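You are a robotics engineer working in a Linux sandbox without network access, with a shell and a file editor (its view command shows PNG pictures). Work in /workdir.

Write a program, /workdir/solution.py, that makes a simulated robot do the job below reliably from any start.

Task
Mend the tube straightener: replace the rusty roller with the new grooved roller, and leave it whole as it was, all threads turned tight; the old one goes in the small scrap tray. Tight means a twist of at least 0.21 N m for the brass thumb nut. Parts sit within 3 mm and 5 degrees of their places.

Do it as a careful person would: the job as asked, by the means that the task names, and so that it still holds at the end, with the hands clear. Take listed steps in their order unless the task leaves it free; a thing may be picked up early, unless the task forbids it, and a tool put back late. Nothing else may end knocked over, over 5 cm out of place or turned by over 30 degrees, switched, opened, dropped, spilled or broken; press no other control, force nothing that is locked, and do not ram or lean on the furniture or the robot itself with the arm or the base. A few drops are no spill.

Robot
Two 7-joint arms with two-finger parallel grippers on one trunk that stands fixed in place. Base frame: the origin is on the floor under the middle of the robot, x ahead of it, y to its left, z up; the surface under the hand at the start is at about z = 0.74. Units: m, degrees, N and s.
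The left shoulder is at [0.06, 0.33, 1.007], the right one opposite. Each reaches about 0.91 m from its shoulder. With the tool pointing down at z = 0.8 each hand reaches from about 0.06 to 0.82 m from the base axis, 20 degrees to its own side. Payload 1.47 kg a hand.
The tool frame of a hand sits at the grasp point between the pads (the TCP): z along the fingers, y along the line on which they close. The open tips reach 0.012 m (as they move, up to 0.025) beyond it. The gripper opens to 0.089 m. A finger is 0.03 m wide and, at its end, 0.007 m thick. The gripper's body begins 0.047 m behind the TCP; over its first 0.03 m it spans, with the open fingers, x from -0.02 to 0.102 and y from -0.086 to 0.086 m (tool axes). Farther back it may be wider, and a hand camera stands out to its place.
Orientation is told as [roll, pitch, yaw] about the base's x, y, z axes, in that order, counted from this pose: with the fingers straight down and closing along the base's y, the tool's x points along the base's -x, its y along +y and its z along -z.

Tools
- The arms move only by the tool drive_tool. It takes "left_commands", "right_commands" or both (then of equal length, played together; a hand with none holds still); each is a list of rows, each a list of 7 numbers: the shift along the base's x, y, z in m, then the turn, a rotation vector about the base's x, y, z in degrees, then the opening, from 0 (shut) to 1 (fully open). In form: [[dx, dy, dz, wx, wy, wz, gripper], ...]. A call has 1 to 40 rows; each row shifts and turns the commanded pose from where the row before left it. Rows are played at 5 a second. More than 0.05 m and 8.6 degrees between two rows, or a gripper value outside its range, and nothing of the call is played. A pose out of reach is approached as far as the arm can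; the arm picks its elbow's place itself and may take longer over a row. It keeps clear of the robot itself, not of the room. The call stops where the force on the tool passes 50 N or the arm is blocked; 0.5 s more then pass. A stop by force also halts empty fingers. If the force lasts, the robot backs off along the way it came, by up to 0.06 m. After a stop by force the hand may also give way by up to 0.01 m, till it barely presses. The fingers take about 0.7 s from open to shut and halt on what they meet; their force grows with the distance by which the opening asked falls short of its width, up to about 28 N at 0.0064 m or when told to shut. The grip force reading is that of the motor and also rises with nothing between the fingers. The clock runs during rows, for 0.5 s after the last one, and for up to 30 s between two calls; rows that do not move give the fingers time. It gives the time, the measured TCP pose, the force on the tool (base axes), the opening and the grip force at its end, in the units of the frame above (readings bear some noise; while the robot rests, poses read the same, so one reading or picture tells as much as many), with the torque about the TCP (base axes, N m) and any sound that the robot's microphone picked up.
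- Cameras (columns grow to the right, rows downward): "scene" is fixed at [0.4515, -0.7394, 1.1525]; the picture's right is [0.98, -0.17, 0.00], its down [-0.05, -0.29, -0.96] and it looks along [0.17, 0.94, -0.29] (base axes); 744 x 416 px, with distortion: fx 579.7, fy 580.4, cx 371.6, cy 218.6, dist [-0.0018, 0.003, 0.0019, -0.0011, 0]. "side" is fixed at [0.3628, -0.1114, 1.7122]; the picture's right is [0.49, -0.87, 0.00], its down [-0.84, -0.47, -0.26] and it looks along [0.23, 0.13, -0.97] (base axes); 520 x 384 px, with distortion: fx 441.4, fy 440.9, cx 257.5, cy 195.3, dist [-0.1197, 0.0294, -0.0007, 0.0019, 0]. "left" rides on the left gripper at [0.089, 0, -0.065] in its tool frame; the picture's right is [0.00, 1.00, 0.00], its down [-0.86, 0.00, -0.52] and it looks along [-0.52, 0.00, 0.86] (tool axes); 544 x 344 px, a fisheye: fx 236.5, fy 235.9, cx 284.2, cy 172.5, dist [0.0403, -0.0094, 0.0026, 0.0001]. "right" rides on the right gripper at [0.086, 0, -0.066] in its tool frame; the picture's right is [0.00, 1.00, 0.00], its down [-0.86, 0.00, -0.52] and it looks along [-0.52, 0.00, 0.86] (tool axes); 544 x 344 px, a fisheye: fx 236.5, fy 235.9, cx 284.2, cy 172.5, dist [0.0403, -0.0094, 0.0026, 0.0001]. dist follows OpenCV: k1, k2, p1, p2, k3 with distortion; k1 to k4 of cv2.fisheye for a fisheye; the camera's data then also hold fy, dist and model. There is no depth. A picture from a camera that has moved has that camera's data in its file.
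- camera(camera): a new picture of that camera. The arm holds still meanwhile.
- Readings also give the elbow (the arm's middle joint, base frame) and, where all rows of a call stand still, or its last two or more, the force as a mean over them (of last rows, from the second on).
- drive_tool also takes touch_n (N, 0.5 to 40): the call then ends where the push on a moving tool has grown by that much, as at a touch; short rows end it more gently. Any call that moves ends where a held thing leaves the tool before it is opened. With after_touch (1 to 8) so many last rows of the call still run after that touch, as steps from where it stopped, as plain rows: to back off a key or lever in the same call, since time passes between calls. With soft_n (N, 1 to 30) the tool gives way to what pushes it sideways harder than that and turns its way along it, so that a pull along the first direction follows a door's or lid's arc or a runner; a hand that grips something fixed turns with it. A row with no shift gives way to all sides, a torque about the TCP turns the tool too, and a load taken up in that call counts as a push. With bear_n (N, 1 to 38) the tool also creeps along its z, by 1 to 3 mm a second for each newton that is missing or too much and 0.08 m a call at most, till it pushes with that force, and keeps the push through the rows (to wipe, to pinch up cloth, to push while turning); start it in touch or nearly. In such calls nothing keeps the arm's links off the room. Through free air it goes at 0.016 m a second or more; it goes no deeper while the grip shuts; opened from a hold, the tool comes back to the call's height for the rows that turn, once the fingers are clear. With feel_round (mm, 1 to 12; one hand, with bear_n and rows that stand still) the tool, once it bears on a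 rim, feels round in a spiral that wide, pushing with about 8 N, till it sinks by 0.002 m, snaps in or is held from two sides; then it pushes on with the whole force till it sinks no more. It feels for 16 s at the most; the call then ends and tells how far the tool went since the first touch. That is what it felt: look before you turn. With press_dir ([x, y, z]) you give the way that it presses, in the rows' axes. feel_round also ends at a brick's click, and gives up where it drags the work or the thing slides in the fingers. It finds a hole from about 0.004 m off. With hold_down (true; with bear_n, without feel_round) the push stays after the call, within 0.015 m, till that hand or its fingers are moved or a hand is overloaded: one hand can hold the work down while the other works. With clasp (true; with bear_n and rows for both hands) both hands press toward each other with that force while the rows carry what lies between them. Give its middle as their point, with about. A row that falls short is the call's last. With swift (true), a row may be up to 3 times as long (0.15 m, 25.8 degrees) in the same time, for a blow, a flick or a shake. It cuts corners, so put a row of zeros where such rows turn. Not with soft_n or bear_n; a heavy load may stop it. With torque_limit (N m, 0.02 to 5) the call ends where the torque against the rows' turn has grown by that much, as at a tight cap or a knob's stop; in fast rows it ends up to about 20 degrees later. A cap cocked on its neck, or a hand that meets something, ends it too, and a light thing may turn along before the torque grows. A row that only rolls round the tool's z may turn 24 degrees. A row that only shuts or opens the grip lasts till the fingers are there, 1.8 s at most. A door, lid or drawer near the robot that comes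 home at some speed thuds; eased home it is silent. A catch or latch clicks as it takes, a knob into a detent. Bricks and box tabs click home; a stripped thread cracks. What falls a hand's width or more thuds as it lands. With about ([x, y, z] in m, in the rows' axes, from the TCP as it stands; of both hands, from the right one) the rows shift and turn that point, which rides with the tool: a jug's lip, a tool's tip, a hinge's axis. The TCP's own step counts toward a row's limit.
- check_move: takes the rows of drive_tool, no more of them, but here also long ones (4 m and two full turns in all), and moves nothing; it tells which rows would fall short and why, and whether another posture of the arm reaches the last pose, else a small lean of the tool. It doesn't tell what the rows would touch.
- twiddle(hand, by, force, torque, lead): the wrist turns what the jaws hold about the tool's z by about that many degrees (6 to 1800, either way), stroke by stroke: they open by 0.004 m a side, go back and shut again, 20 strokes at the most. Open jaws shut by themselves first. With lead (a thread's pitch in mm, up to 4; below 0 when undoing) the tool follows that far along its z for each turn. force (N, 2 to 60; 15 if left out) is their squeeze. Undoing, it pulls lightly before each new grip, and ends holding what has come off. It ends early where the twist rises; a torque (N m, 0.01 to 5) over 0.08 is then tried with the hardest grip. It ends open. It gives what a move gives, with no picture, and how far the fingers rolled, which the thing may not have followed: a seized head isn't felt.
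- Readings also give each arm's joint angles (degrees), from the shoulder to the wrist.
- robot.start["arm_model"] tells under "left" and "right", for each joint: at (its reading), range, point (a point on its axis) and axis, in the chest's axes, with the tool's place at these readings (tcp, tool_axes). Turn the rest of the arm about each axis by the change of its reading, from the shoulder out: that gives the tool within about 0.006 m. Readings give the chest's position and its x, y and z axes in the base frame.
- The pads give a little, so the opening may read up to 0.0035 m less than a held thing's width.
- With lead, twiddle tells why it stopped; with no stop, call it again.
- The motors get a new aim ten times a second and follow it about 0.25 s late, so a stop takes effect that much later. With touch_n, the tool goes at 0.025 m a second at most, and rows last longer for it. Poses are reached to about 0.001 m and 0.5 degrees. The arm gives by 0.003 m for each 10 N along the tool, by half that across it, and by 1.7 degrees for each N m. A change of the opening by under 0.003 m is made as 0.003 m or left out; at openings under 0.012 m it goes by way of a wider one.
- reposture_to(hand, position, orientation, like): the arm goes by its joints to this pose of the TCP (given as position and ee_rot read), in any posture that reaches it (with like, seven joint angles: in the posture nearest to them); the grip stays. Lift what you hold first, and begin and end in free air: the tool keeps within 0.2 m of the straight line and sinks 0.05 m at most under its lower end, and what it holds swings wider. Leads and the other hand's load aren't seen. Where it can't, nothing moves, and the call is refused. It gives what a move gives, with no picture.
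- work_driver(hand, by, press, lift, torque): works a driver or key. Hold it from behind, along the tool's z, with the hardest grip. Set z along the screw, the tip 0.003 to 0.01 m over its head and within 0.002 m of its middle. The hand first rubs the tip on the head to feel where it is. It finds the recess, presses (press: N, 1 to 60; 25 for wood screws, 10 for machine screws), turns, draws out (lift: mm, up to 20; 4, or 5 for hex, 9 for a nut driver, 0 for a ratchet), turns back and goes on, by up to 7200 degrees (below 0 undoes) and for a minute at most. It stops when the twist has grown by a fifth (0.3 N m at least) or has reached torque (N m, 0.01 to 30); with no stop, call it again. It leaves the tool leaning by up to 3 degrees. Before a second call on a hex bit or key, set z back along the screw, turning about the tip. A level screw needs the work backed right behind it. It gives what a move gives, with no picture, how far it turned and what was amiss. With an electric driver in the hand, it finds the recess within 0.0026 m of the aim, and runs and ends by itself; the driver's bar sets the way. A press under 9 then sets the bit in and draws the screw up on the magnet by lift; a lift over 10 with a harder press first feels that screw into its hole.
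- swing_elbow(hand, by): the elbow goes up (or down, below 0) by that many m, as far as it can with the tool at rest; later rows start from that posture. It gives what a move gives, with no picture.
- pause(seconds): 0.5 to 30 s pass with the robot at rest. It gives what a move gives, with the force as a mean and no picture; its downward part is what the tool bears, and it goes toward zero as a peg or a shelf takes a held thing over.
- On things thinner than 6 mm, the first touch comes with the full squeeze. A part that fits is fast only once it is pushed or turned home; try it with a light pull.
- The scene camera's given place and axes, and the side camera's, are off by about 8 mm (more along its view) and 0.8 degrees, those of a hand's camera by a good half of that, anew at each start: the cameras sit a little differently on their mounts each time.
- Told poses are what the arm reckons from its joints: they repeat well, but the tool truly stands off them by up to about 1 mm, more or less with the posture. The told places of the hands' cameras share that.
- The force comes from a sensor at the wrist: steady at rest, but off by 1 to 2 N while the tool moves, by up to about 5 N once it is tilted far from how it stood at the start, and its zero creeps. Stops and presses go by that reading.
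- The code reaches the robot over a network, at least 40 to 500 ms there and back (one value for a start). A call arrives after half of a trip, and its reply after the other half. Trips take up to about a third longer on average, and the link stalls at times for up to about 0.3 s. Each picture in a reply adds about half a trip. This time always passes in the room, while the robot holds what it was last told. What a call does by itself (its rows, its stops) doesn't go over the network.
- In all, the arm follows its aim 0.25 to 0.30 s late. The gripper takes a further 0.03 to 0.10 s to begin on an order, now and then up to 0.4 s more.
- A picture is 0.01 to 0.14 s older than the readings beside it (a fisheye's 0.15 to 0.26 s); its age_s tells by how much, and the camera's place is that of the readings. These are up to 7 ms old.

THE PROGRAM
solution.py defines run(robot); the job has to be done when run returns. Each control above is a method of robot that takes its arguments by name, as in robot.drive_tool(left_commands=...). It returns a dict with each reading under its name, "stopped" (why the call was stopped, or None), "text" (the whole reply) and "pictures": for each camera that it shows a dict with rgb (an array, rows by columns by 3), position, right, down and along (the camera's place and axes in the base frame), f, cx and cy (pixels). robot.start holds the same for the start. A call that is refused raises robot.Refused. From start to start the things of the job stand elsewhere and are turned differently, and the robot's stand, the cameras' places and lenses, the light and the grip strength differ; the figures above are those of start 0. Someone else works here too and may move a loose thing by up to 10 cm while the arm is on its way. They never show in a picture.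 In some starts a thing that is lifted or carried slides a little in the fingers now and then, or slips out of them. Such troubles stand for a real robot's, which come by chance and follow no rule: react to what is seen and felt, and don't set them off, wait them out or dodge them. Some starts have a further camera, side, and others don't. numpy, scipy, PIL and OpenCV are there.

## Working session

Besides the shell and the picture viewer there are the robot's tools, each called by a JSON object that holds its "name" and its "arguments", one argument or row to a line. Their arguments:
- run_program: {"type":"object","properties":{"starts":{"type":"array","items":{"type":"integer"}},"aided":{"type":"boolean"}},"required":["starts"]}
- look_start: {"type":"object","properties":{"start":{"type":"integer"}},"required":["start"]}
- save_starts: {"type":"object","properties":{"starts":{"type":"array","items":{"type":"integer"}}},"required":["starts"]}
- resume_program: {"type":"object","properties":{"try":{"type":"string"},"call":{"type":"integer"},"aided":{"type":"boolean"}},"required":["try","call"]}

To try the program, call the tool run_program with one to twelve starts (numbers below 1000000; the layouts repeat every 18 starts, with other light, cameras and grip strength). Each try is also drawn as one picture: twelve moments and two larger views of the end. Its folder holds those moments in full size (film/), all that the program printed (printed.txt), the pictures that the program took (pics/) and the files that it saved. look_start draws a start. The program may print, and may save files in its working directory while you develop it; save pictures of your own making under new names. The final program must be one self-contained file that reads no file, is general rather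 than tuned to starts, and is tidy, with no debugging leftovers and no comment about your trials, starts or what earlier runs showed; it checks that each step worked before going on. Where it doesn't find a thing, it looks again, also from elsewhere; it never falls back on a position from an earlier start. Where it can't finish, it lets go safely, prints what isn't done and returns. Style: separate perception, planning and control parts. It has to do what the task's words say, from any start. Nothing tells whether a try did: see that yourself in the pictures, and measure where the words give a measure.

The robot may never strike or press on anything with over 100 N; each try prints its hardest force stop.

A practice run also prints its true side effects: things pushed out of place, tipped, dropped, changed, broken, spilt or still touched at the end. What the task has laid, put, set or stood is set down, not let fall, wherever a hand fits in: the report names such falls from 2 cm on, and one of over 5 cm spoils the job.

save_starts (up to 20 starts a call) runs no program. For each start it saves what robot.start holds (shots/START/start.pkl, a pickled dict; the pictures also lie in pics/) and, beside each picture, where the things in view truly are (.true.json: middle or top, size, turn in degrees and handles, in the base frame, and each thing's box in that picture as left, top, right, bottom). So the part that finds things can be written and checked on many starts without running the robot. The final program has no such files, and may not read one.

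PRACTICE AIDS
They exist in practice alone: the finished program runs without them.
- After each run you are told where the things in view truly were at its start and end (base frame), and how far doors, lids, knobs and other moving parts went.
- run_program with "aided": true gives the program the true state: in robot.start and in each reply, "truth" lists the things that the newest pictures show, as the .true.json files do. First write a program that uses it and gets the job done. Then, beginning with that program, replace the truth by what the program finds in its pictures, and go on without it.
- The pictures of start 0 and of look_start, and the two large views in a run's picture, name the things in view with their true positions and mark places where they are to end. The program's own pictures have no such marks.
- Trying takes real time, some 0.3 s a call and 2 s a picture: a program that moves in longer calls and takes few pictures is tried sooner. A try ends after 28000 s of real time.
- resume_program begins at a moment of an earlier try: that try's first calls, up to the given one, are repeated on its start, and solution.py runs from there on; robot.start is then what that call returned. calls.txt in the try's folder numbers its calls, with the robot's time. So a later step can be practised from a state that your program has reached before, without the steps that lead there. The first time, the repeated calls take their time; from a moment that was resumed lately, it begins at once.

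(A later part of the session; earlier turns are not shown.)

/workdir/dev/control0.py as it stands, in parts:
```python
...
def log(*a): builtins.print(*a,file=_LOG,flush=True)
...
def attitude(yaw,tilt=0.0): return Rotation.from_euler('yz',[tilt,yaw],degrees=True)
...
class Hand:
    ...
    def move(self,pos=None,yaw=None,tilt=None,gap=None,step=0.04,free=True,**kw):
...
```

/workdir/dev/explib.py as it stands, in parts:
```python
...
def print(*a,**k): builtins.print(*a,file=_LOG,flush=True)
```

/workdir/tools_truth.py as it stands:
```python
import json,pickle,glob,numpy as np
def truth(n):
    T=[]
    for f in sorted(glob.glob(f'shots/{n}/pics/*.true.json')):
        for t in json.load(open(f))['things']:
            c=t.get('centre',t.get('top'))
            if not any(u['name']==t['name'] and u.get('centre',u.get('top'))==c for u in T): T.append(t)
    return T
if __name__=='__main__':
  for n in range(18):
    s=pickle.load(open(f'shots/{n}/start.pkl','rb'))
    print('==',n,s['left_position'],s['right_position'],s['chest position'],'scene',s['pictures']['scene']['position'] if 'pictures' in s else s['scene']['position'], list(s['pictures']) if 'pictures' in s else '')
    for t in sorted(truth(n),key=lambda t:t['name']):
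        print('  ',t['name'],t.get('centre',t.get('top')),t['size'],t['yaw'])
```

View /workdir/view/a.png

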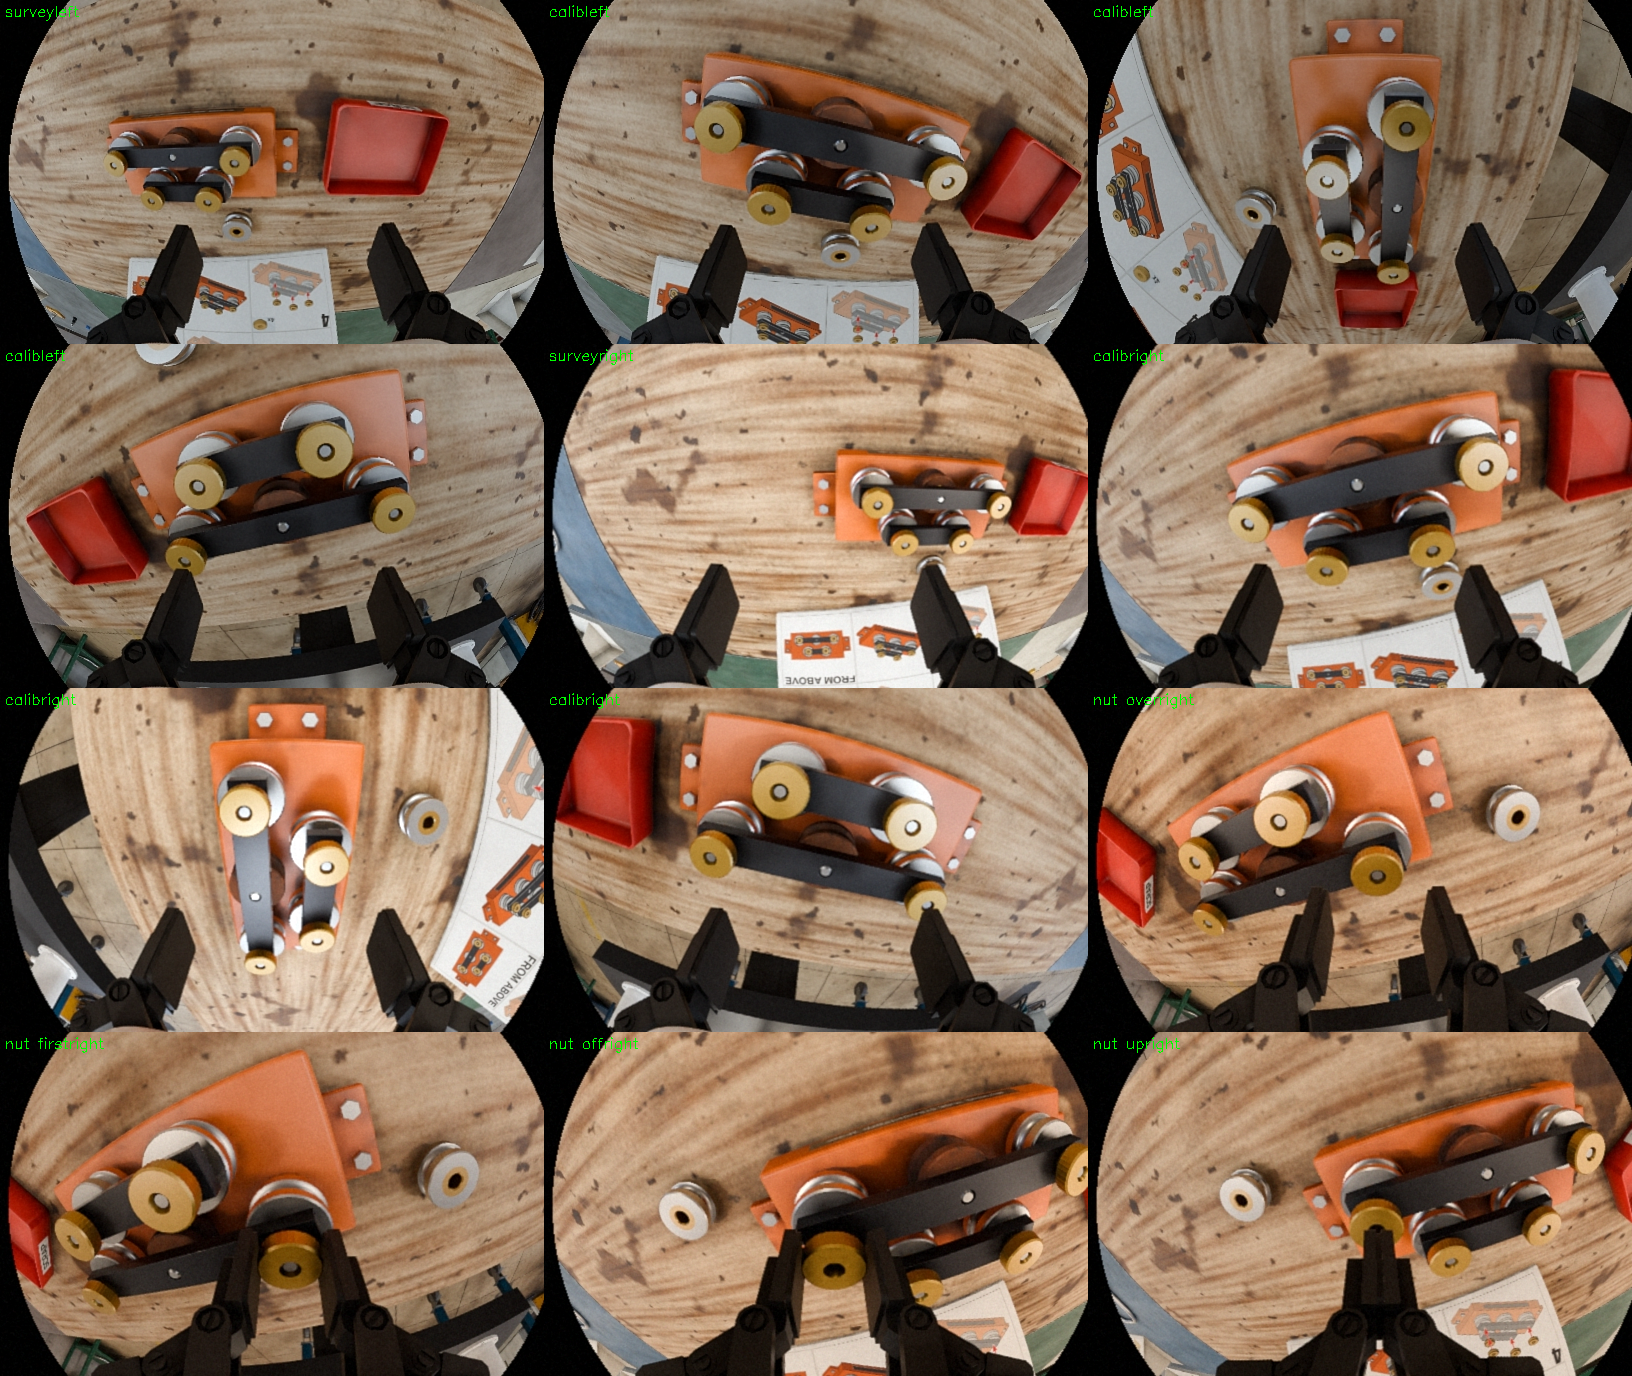

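```bash
cd /workdir; python - <<'E'
from tools_truth import truth
for t in truth(16): print(t)
import collections
for n in range(18):
    print(n,[(t['name'],t.get('centre',t.get('top')),t['yaw'],t['size']) for t in truth(n) if t['name'] not in ('brass thumb nut','grooved roller','long tie bar','short tie bar','rusty roller','strt scrap')][:3])
E
```

```text
{'name': 'grooved roller', 'centre': [0.613, 0.048, 0.783], 'size': [0.046, 0.046, 0.024], 'yaw': -90.0, 'tilt': 0, 'foot_top_z': [0.771, 0.795], 'box': [204, 200, 233, 227]}
{'name': 'grooved roller', 'centre': [0.767, 0.023, 0.752], 'size': [0.046, 0.046, 0.024], 'yaw': -133.0, 'tilt': 0, 'foot_top_z': [0.74, 0.764], 'box': [211, 245, 235, 267]}
{'name': 'grooved roller', 'centre': [0.613, -0.096, 0.783], 'size': [0.046, 0.046, 0.024], 'yaw': -90.0, 'tilt': 0, 'foot_top_z': [0.771, 0.795], 'box': [132, 199, 160, 215]}
{'name': 'grooved roller', 'centre': [0.662, 0.012, 0.783], 'size': [0.046, 0.046, 0.024], 'yaw': -90.0, 'tilt': 0, 'foot_top_z': [0.771, 0.795], 'box': [192, 228, 216, 245]}
{'name': 'grooved roller', 'centre': [0.662, -0.06, 0.783], 'size': [0.046, 0.046, 0.024], 'yaw': -90.0, 'tilt': 0, 'foot_top_z': [0.771, 0.795], 'box': [157, 225, 175, 236]}
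{'name': 'long tie bar', 'centre': [0.613, -0.024, 0.801], 'size': [0.176, 0.024, 0.01], 'yaw': -90.0, 'tilt': 0, 'foot_top_z': [0.796, 0.806], 'box': [132, 210, 227, 230]}
{'name': 'short tie bar', 'centre': [0.662, -0.024, 0.801], 'size': [0.104, 0.024, 0.01], 'yaw': -90.0, 'tilt': 0, 'foot_top_z': [0.796, 0.806], 'box': [157, 231, 213, 248]}
{'name': 'brass thumb nut', 'centre': [0.613, 0.048, 0.813], 'size': [0.03, 0.03, 0.015], 'yaw': -90.0, 'tilt': 0, 'foot_top_z': [0.806, 0.821], 'box': [205, 219, 224, 237]}
{'name': 'brass thumb nut', 'centre': [0.613, -0.096, 0.813], 'size': [0.03, 0.03, 0.015], 'yaw': -90.0, 'tilt': 0, 'foot_top_z': [0.806, 0.821], 'box': [131, 216, 148, 232]}
{'name': 'brass thumb nut', 'centre': [0.662, 0.012, 0.813], 'size': [0.03, 0.03, 0.015], 'yaw': -90.0, 'tilt': 0, 'foot_top_z': [0.806, 0.821], 'box': [196, 239, 209, 254]}
{'name': 'brass thumb nut', 'centre': [0.662, -0.06, 0.813], 'size': [0.03, 0.03, 0.015], 'yaw': -90.0, 'tilt': 0, 'foot_top_z': [0.806, 0.821], 'box': [156, 237, 169, 250]}
{'name': 'rusty roller', 'centre': [0.613, -0.024, 0.783], 'size': [0.046, 0.046, 0.024], 'yaw': -90.0, 'tilt': 0, 'foot_top_z': [0.771, 0.795], 'box': [166, 199, 194, 214]}
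{'name': 'strt scrap', 'top': [0.63, 0.226, 0.744], 'size': [0.144, 0.114], 'yaw': -93.0}
{'name': 'small scrap tray', 'centre': [0.63, 0.226, 0.758], 'size': [0.15, 0.12, 0.036], 'yaw': -93.0, 'tilt': 0, 'foot_top_z': [0.74, 0.776], 'box': [278, 180, 369, 242]}
0 [('small scrap tray', [0.578, 0.206, 0.758], -112.0, [0.15, 0.12, 0.036])]
1 []
2 [('small scrap tray', [0.654, 0.321, 0.758], -98.0, [0.15, 0.12, 0.036])]
3 [('small scrap tray', [0.62, 0.239, 0.758], -80.0, [0.15, 0.12, 0.036])]
4 [('small scrap tray', [0.589, 0.194, 0.758], -68.0, [0.15, 0.12, 0.036])]
5 [('small scrap tray', [0.692, 0.3, 0.758], -57.0, [0.15, 0.12, 0.036])]
6 [('small scrap tray', [0.563, 0.094, 0.758], -80.0, [0.15, 0.12, 0.036])]
7 [('small scrap tray', [0.631, 0.181, 0.758], -63.0, [0.15, 0.12, 0.036])]
8 [('small scrap tray', [0.541, 0.11, 0.758], -55.0, [0.15, 0.12, 0.036])]
9 [('small scrap tray', [0.569, 0.148, 0.758], -87.0, [0.15, 0.12, 0.036])]
10 [('small scrap tray', [0.655, 0.209, 0.758], -76.0, [0.15, 0.12, 0.036])]
11 [('small scrap tray', [0.513, 0.182, 0.758], -61.0, [0.15, 0.12, 0.036])]
12 [('small scrap tray', [0.629, 0.128, 0.758], -96.0, [0.15, 0.12, 0.036])]
13 [('small scrap tray', [0.559, 0.255, 0.758], -81.0, [0.15, 0.12, 0.036])]
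14 [('small scrap tray', [0.564, 0.247, 0.758], -69.0, [0.15, 0.12, 0.036])]
15 [('small scrap tray', [0.631, 0.291, 0.758], -99.0, [0.15, 0.12, 0.036])]
16 [('small scrap tray', [0.63, 0.226, 0.758], -93.0, [0.15, 0.12, 0.036])]
17 [('small scrap tray', [0.64, 0.159, 0.758], -102.0, [0.15, 0.12, 0.036])]
```

```bash
cd /workdir; cat > dev/e4.py <<'E'
def run(robot):
    log(robot.start['arm_model'])
    h=Hand(robot,'right'); L=Hand(robot,'left'); L.move([0.33,0.40,1.03])
    h.move([0.5,-0.2,0.9],yaw=-90)
    def ok(az,d,z,yaw,tilt,show=False):
        p=np.array([0.06+d*math.cos(math.radians(az)),-0.33+d*math.sin(math.radians(az)),z])
        rows=[];prev=h.aim_rot;pp=h.aim
        for s in (0.5,1):
            q=h.aim+s*(p-h.aim); r=attitude(h.yaw+s*(yaw-h.yaw),s*tilt)
            rows.append([*map(float,q-pp),*map(float,(r*prev.inv()).as_rotvec(degrees=True)),1.0]); prev=r; pp=q
        r=robot.check_move(right_commands=rows)
        if show: log({k:v for k,v in r.items() if k!='pictures'})
        return 'every row is in reach' in r['text']
    ok(10,0.6,0.8,-90,0,True); ok(10,0.76,0.8,-90,0,True)
    for az,z,yaw,tilt in [(10,.766,-90,0),(10,.83,-90,0),(10,.87,-90,0),(10,.95,-90,0),(10,1.03,-90,0),(35,.766,-90,0),(35,.87,-200,0),(35,.87,-20,0),(35,.87,0,0),(35,.87,20,0),(10,.87,0,0),(10,.87,30,0),(10,.87,-270,0),(35,.87,-300,0),
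        (20,.77,-160,15),(20,.77,-160,25),(20,.77,-160,35),(20,.77,-160,45),(20,.87,-160,25),(20,.87,-160,45),(20,.77,20,-25),(20,.87,20,-25),(20,.95,20,-25)]:
        lo,hi=0.55,0.95
        for k in range(7):
            m=(lo+hi)/2
            if ok(az,m,z,yaw,tilt): lo=m
            else: hi=m
        log(az,z,yaw,tilt,round(lo,3))
E
cat dev/control0.py dev/e4.py > solution.py
```

```text
(no output)
```

{"name": "run_program", "arguments": {
  "starts": [16],
  "aided": true
}}

```text
start 16: the program ran to its end; ended at 23 s after 165 calls; force stops 0; side effects: none; picture: runs/013_start16/film.png
truly, at the start (base frame, m): grooved roller middle [0.613, 0.048, 0.783], turned -90.0 degrees; grooved roller middle [0.767, 0.023, 0.752], turned -133.0 degrees; grooved roller middle [0.613, -0.096, 0.783], turned -90.0 degrees; grooved roller middle [0.662, 0.012, 0.783], turned -90.0 degrees; grooved roller middle [0.662, -0.06, 0.783], turned -90.0 degrees; long tie bar middle [0.613, -0.024, 0.801], turned -90.0 degrees; short tie bar middle [0.662, -0.024, 0.801], turned -90.0 degrees; brass thumb nut middle [0.613, 0.048, 0.813], turned -90.0 degrees; brass thumb nut middle [0.613, -0.096, 0.813], turned -90.0 degrees; brass thumb nut middle [0.662, 0.012, 0.813], turned -90.0 degrees; brass thumb nut middle [0.662, -0.06, 0.813], turned -90.0 degrees; rusty roller middle [0.613, -0.024, 0.783], turned -90.0 degrees; strt scrap top [0.63, 0.226, 0.744], turned -93.0 degrees; small scrap tray middle [0.63, 0.226, 0.758], turned -93.0 degrees
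truly, at the end (base frame, m): grooved roller middle [0.613, 0.048, 0.783], turned -90.0 degrees; grooved roller middle [0.767, 0.023, 0.752], turned -133.0 degrees; grooved roller middle [0.613, -0.096, 0.783], turned -90.0 degrees; grooved roller middle [0.662, 0.012, 0.783], turned -90.0 degrees; grooved roller middle [0.662, -0.06, 0.783], turned -90.0 degrees; long tie bar middle [0.613, -0.024, 0.801], turned -90.0 degrees; short tie bar middle [0.662, -0.024, 0.801], turned -90.0 degrees; brass thumb nut middle [0.613, 0.048, 0.813], turned -90.0 degrees; brass thumb nut middle [0.613, -0.096, 0.813], turned -90.0 degrees; brass thumb nut middle [0.662, 0.012, 0.813], turned -90.0 degrees; brass thumb nut middle [0.662, -0.06, 0.813], turned -90.0 degrees; rusty roller middle [0.613, -0.024, 0.783], turned -90.0 degrees; strt scrap top [0.63, 0.226, 0.744], turned -93.0 degrees; small scrap tray middle [0.63, 0.226, 0.758], turned -93.0 degrees
```

```bash
cd /workdir; cat runs/012*/log.txt
```

```text
cat: 'runs/012*/log.txt': No such file or directory
```

```bash
cd /workdir; cat runs/013*/log.txt
```

```text
{'left': {'at': [39.56, -12.99, -13.71, 122.49, -3.27, 70.18, -152.63], 'range': [[-175.0, 175.0], [-116.0, 118.0], [-175.0, 175.0], [-3.0, 181.0], [-175.0, 175.0], [-95.0, 178.0], [-175.0, 175.0]], 'point': [[0.06, 0.33, 0.0], [0.06, 0.33, 0.0], [0.0092, 0.3719, 0.2855], [0.0555, 0.3499, 0.297], [0.3671, 0.194, 0.2536], [0.3671, 0.194, 0.2536], [0.4347, 0.1592, 0.1566]], 'axis': [[0.0, 0.0, -1.0], [0.6369, 0.771, 0.0], [0.1733, -0.1432, -0.9744], [0.4407, 0.8961, -0.0533], [-0.836, 0.4313, 0.3391], [0.4586, 0.8886, 0.0004], [-0.0002, -0.0004, 1.0]], 'slides': [False, False, False, False, False, False, False], 'tcp': [0.4347, 0.1593, 0.0068], 'tool_axes':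 [[-1.0, -0.0012, -0.0002], [-0.0012, 1.0, 0.0004], [0.0002, 0.0004, -1.0]]}, 'right': {'at': [64.44, -28.8, -25.35, 119.67, -11.93, 86.87, -137.47], 'range': [[-175.0, 175.0], [-116.0, 118.0], [-175.0, 175.0], [-3.0, 181.0], [-175.0, 175.0], [-95.0, 178.0], [-175.0, 175.0]], 'point': [[0.06, -0.33, 0.0], [0.06, -0.33, 0.0], [-0.0009, -0.4573, 0.2568], [0.0373, -0.4295, 0.2796], [0.3031, -0.2072, 0.3363], [0.3031, -0.2072, 0.3363], [0.359, -0.1558, 0.2393]], 'axis': [[0.0, 0.0, 1.0], [-0.9021, 0.4315, 0.0], [-0.2079, -0.4346, 0.8763], [-0.6534, 0.7284, 0.2062], [0.7354, 0.6753, -0.0554], [-0.6764, 0.7366, -0.0001], [-0.0006, -0.0007, -1.0]], 'slides': [False, False, False, False, False, False, False], 'tcp': [0.359, -0.1559, 0.0895], 'tool_axes': [[-1.0, -0.0005, 0.0006], [-0.0005, 1.0, -0.0007], [-0.0006, -0.0007, -1.0]]}}
{'stopped': None, 'text': 'every row is in reach', 'every row is in reach': '', 'truth': [{'name': 'grooved roller', 'centre': [0.613, 0.048, 0.783], 'size': [0.046, 0.046, 0.024], 'yaw': -90.0, 'tilt': 0, 'foot_top_z': [0.771, 0.795]}, {'name': 'grooved roller', 'centre': [0.767, 0.023, 0.752], 'size': [0.046, 0.046, 0.024], 'yaw': -133.0, 'tilt': 0, 'foot_top_z': [0.74, 0.764]}, {'name': 'grooved roller', 'centre': [0.613, -0.096, 0.783], 'size': [0.046, 0.046, 0.024], 'yaw': -90.0, 'tilt': 0, 'foot_top_z': [0.771, 0.795]}, {'name': 'grooved roller', 'centre': [0.662, 0.012, 0.783], 'size': [0.046, 0.046, 0.024], 'yaw': -90.0, 'tilt': 0, 'foot_top_z': [0.771, 0.795]}, {'name': 'grooved roller', 'centre': [0.662, -0.06, 0.783], 'size': [0.046, 0.046, 0.024], 'yaw': -90.0, 'tilt': 0, 'foot_top_z': [0.771, 0.795]}, {'name': 'long tie bar', 'centre': [0.613, -0.024, 0.801], 'size': [0.176, 0.024, 0.01], 'yaw': -90.0, 'tilt': 0, 'foot_top_z': [0.796, 0.806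]}, {'name': 'short tie bar', 'centre': [0.662, -0.024, 0.801], 'size': [0.104, 0.024, 0.01], 'yaw': -90.0, 'tilt': 0, 'foot_top_z': [0.796, 0.806]}, {'name': 'brass thumb nut', 'centre': [0.613, 0.048, 0.813], 'size': [0.03, 0.03, 0.015], 'yaw': -90.0, 'tilt': 0, 'foot_top_z': [0.806, 0.821]}, {'name': 'brass thumb nut', 'centre': [0.613, -0.096, 0.813], 'size': [0.03, 0.03, 0.015], 'yaw': -90.0, 'tilt': 0, 'foot_top_z': [0.806, 0.821]}, {'name': 'brass thumb nut', 'centre': [0.662, 0.012, 0.813], 'size': [0.03, 0.03, 0.015], 'yaw': -90.0, 'tilt': 0, 'foot_top_z': [0.806, 0.821]}, {'name': 'brass thumb nut', 'centre': [0.662, -0.06, 0.813], 'size': [0.03, 0.03, 0.015], 'yaw': -90.0, 'tilt': 0, 'foot_top_z': [0.806, 0.821]}, {'name': 'rusty roller', 'centre': [0.613, -0.024, 0.783], 'size': [0.046, 0.046, 0.024], 'yaw': -90.0, 'tilt': 0, 'foot_top_z': [0.771, 0.795]}, {'name': 'strt scrap', 'top': [0.63, 0.226, 0.744], 'size': [0.144, 0.114], 'yaw': -93.0}, {'name': 'small scrap tray', 'centre': [0.63, 0.226, 0.758], 'size': [0.15, 0.12, 0.036], 'yaw': -93.0, 'tilt': 0, 'foot_top_z': [0.74, 0.776]}]}
{'stopped': None, 'text': 'right hand would fall short: row 2 (row 2: the arm is stretched; short by 0.04 m and 0.0 degrees; no clear posture reaches the last pose from here; it does with the tool turned by [21.0, -21.0, 0.0] degrees about the base axes)', 'right hand would fall short': 'row 2 (row 2: the arm is stretched; short by 0.04 m and 0.0 degrees; no clear posture reaches the last pose from here; it does with the tool turned by [21.0, -21.0, 0.0] degrees about the base axes)', 'truth': [{'name': 'grooved roller', 'centre': [0.613, 0.048, 0.783], 'size': [0.046, 0.046, 0.024], 'yaw': -90.0, 'tilt': 0, 'foot_top_z': [0.771, 0.795]}, {'name': 'grooved roller', 'centre':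 [0.767, 0.023, 0.752], 'size': [0.046, 0.046, 0.024], 'yaw': -133.0, 'tilt': 0, 'foot_top_z': [0.74, 0.764]}, {'name': 'grooved roller', 'centre': [0.613, -0.096, 0.783], 'size': [0.046, 0.046, 0.024], 'yaw': -90.0, 'tilt': 0, 'foot_top_z': [0.771, 0.795]}, {'name': 'grooved roller', 'centre': [0.662, 0.012, 0.783], 'size': [0.046, 0.046, 0.024], 'yaw': -90.0, 'tilt': 0, 'foot_top_z': [0.771, 0.795]}, {'name': 'grooved roller', 'centre': [0.662, -0.06, 0.783], 'size': [0.046, 0.046, 0.024], 'yaw': -90.0, 'tilt': 0, 'foot_top_z': [0.771, 0.795]}, {'name': 'long tie bar', 'centre': [0.613, -0.024, 0.801], 'size': [0.176, 0.024, 0.01], 'yaw': -90.0, 'tilt': 0, 'foot_top_z': [0.796, 0.806]}, {'name': 'short tie bar', 'centre': [0.662, -0.024, 0.801], 'size': [0.104, 0.024, 0.01], 'yaw': -90.0, 'tilt': 0, 'foot_top_z': [0.796, 0.806]}, {'name': 'brass thumb nut', 'centre': [0.613, 0.048, 0.813], 'size': [0.03, 0.03, 0.015], 'yaw': -90.0, 'tilt': 0, 'foot_top_z': [0.806, 0.821]}, {'name': 'brass thumb nut', 'centre': [0.613, -0.096, 0.813], 'size': [0.03, 0.03, 0.015], 'yaw': -90.0, 'tilt': 0, 'foot_top_z': [0.806, 0.821]}, {'name': 'brass thumb nut', 'centre': [0.662, 0.012, 0.813], 'size': [0.03, 0.03, 0.015], 'yaw': -90.0, 'tilt': 0, 'foot_top_z': [0.806, 0.821]}, {'name': 'brass thumb nut', 'centre': [0.662, -0.06, 0.813], 'size': [0.03, 0.03, 0.015], 'yaw': -90.0, 'tilt': 0, 'foot_top_z': [0.806, 0.821]}, {'name': 'rusty roller', 'centre': [0.613, -0.024, 0.783], 'size': [0.046, 0.046, 0.024], 'yaw': -90.0, 'tilt': 0, 'foot_top_z': [0.771, 0.795]}, {'name': 'strt scrap', 'top': [0.63, 0.226, 0.744], 'size': [0.144, 0.114], 'yaw': -93.0}, {'name': 'small scrap tray', 'centre': [0.63, 0.226, 0.758], 'size': [0.15, 0.12, 0.036], 'yaw': -93.0, 'tilt': 0, 'foot_top_z': [0.74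, 0.776]}]}
10 0.766 -90 0 0.728
10 0.83 -90 0 0.722
10 0.87 -90 0 0.716
10 0.95 -90 0 0.7
10 1.03 -90 0 0.669
35 0.766 -90 0 0.728
35 0.87 -200 0 0.716
35 0.87 -20 0 0.716
35 0.87 0 0 0.719
35 0.87 20 0 0.716
10 0.87 0 0 0.719
10 0.87 30 0 0.688
10 0.87 -270 0 0.719
35 0.87 -300 0 0.716
20 0.77 -160 15 0.788
20 0.77 -160 25 0.822
20 0.77 -160 35 0.85
20 0.77 -160 45 0.869
20 0.87 -160 25 0.822
20 0.87 -160 45 0.878
20 0.77 20 -25 0.822
20 0.87 20 -25 0.822
20 0.95 20 -25 0.809
```

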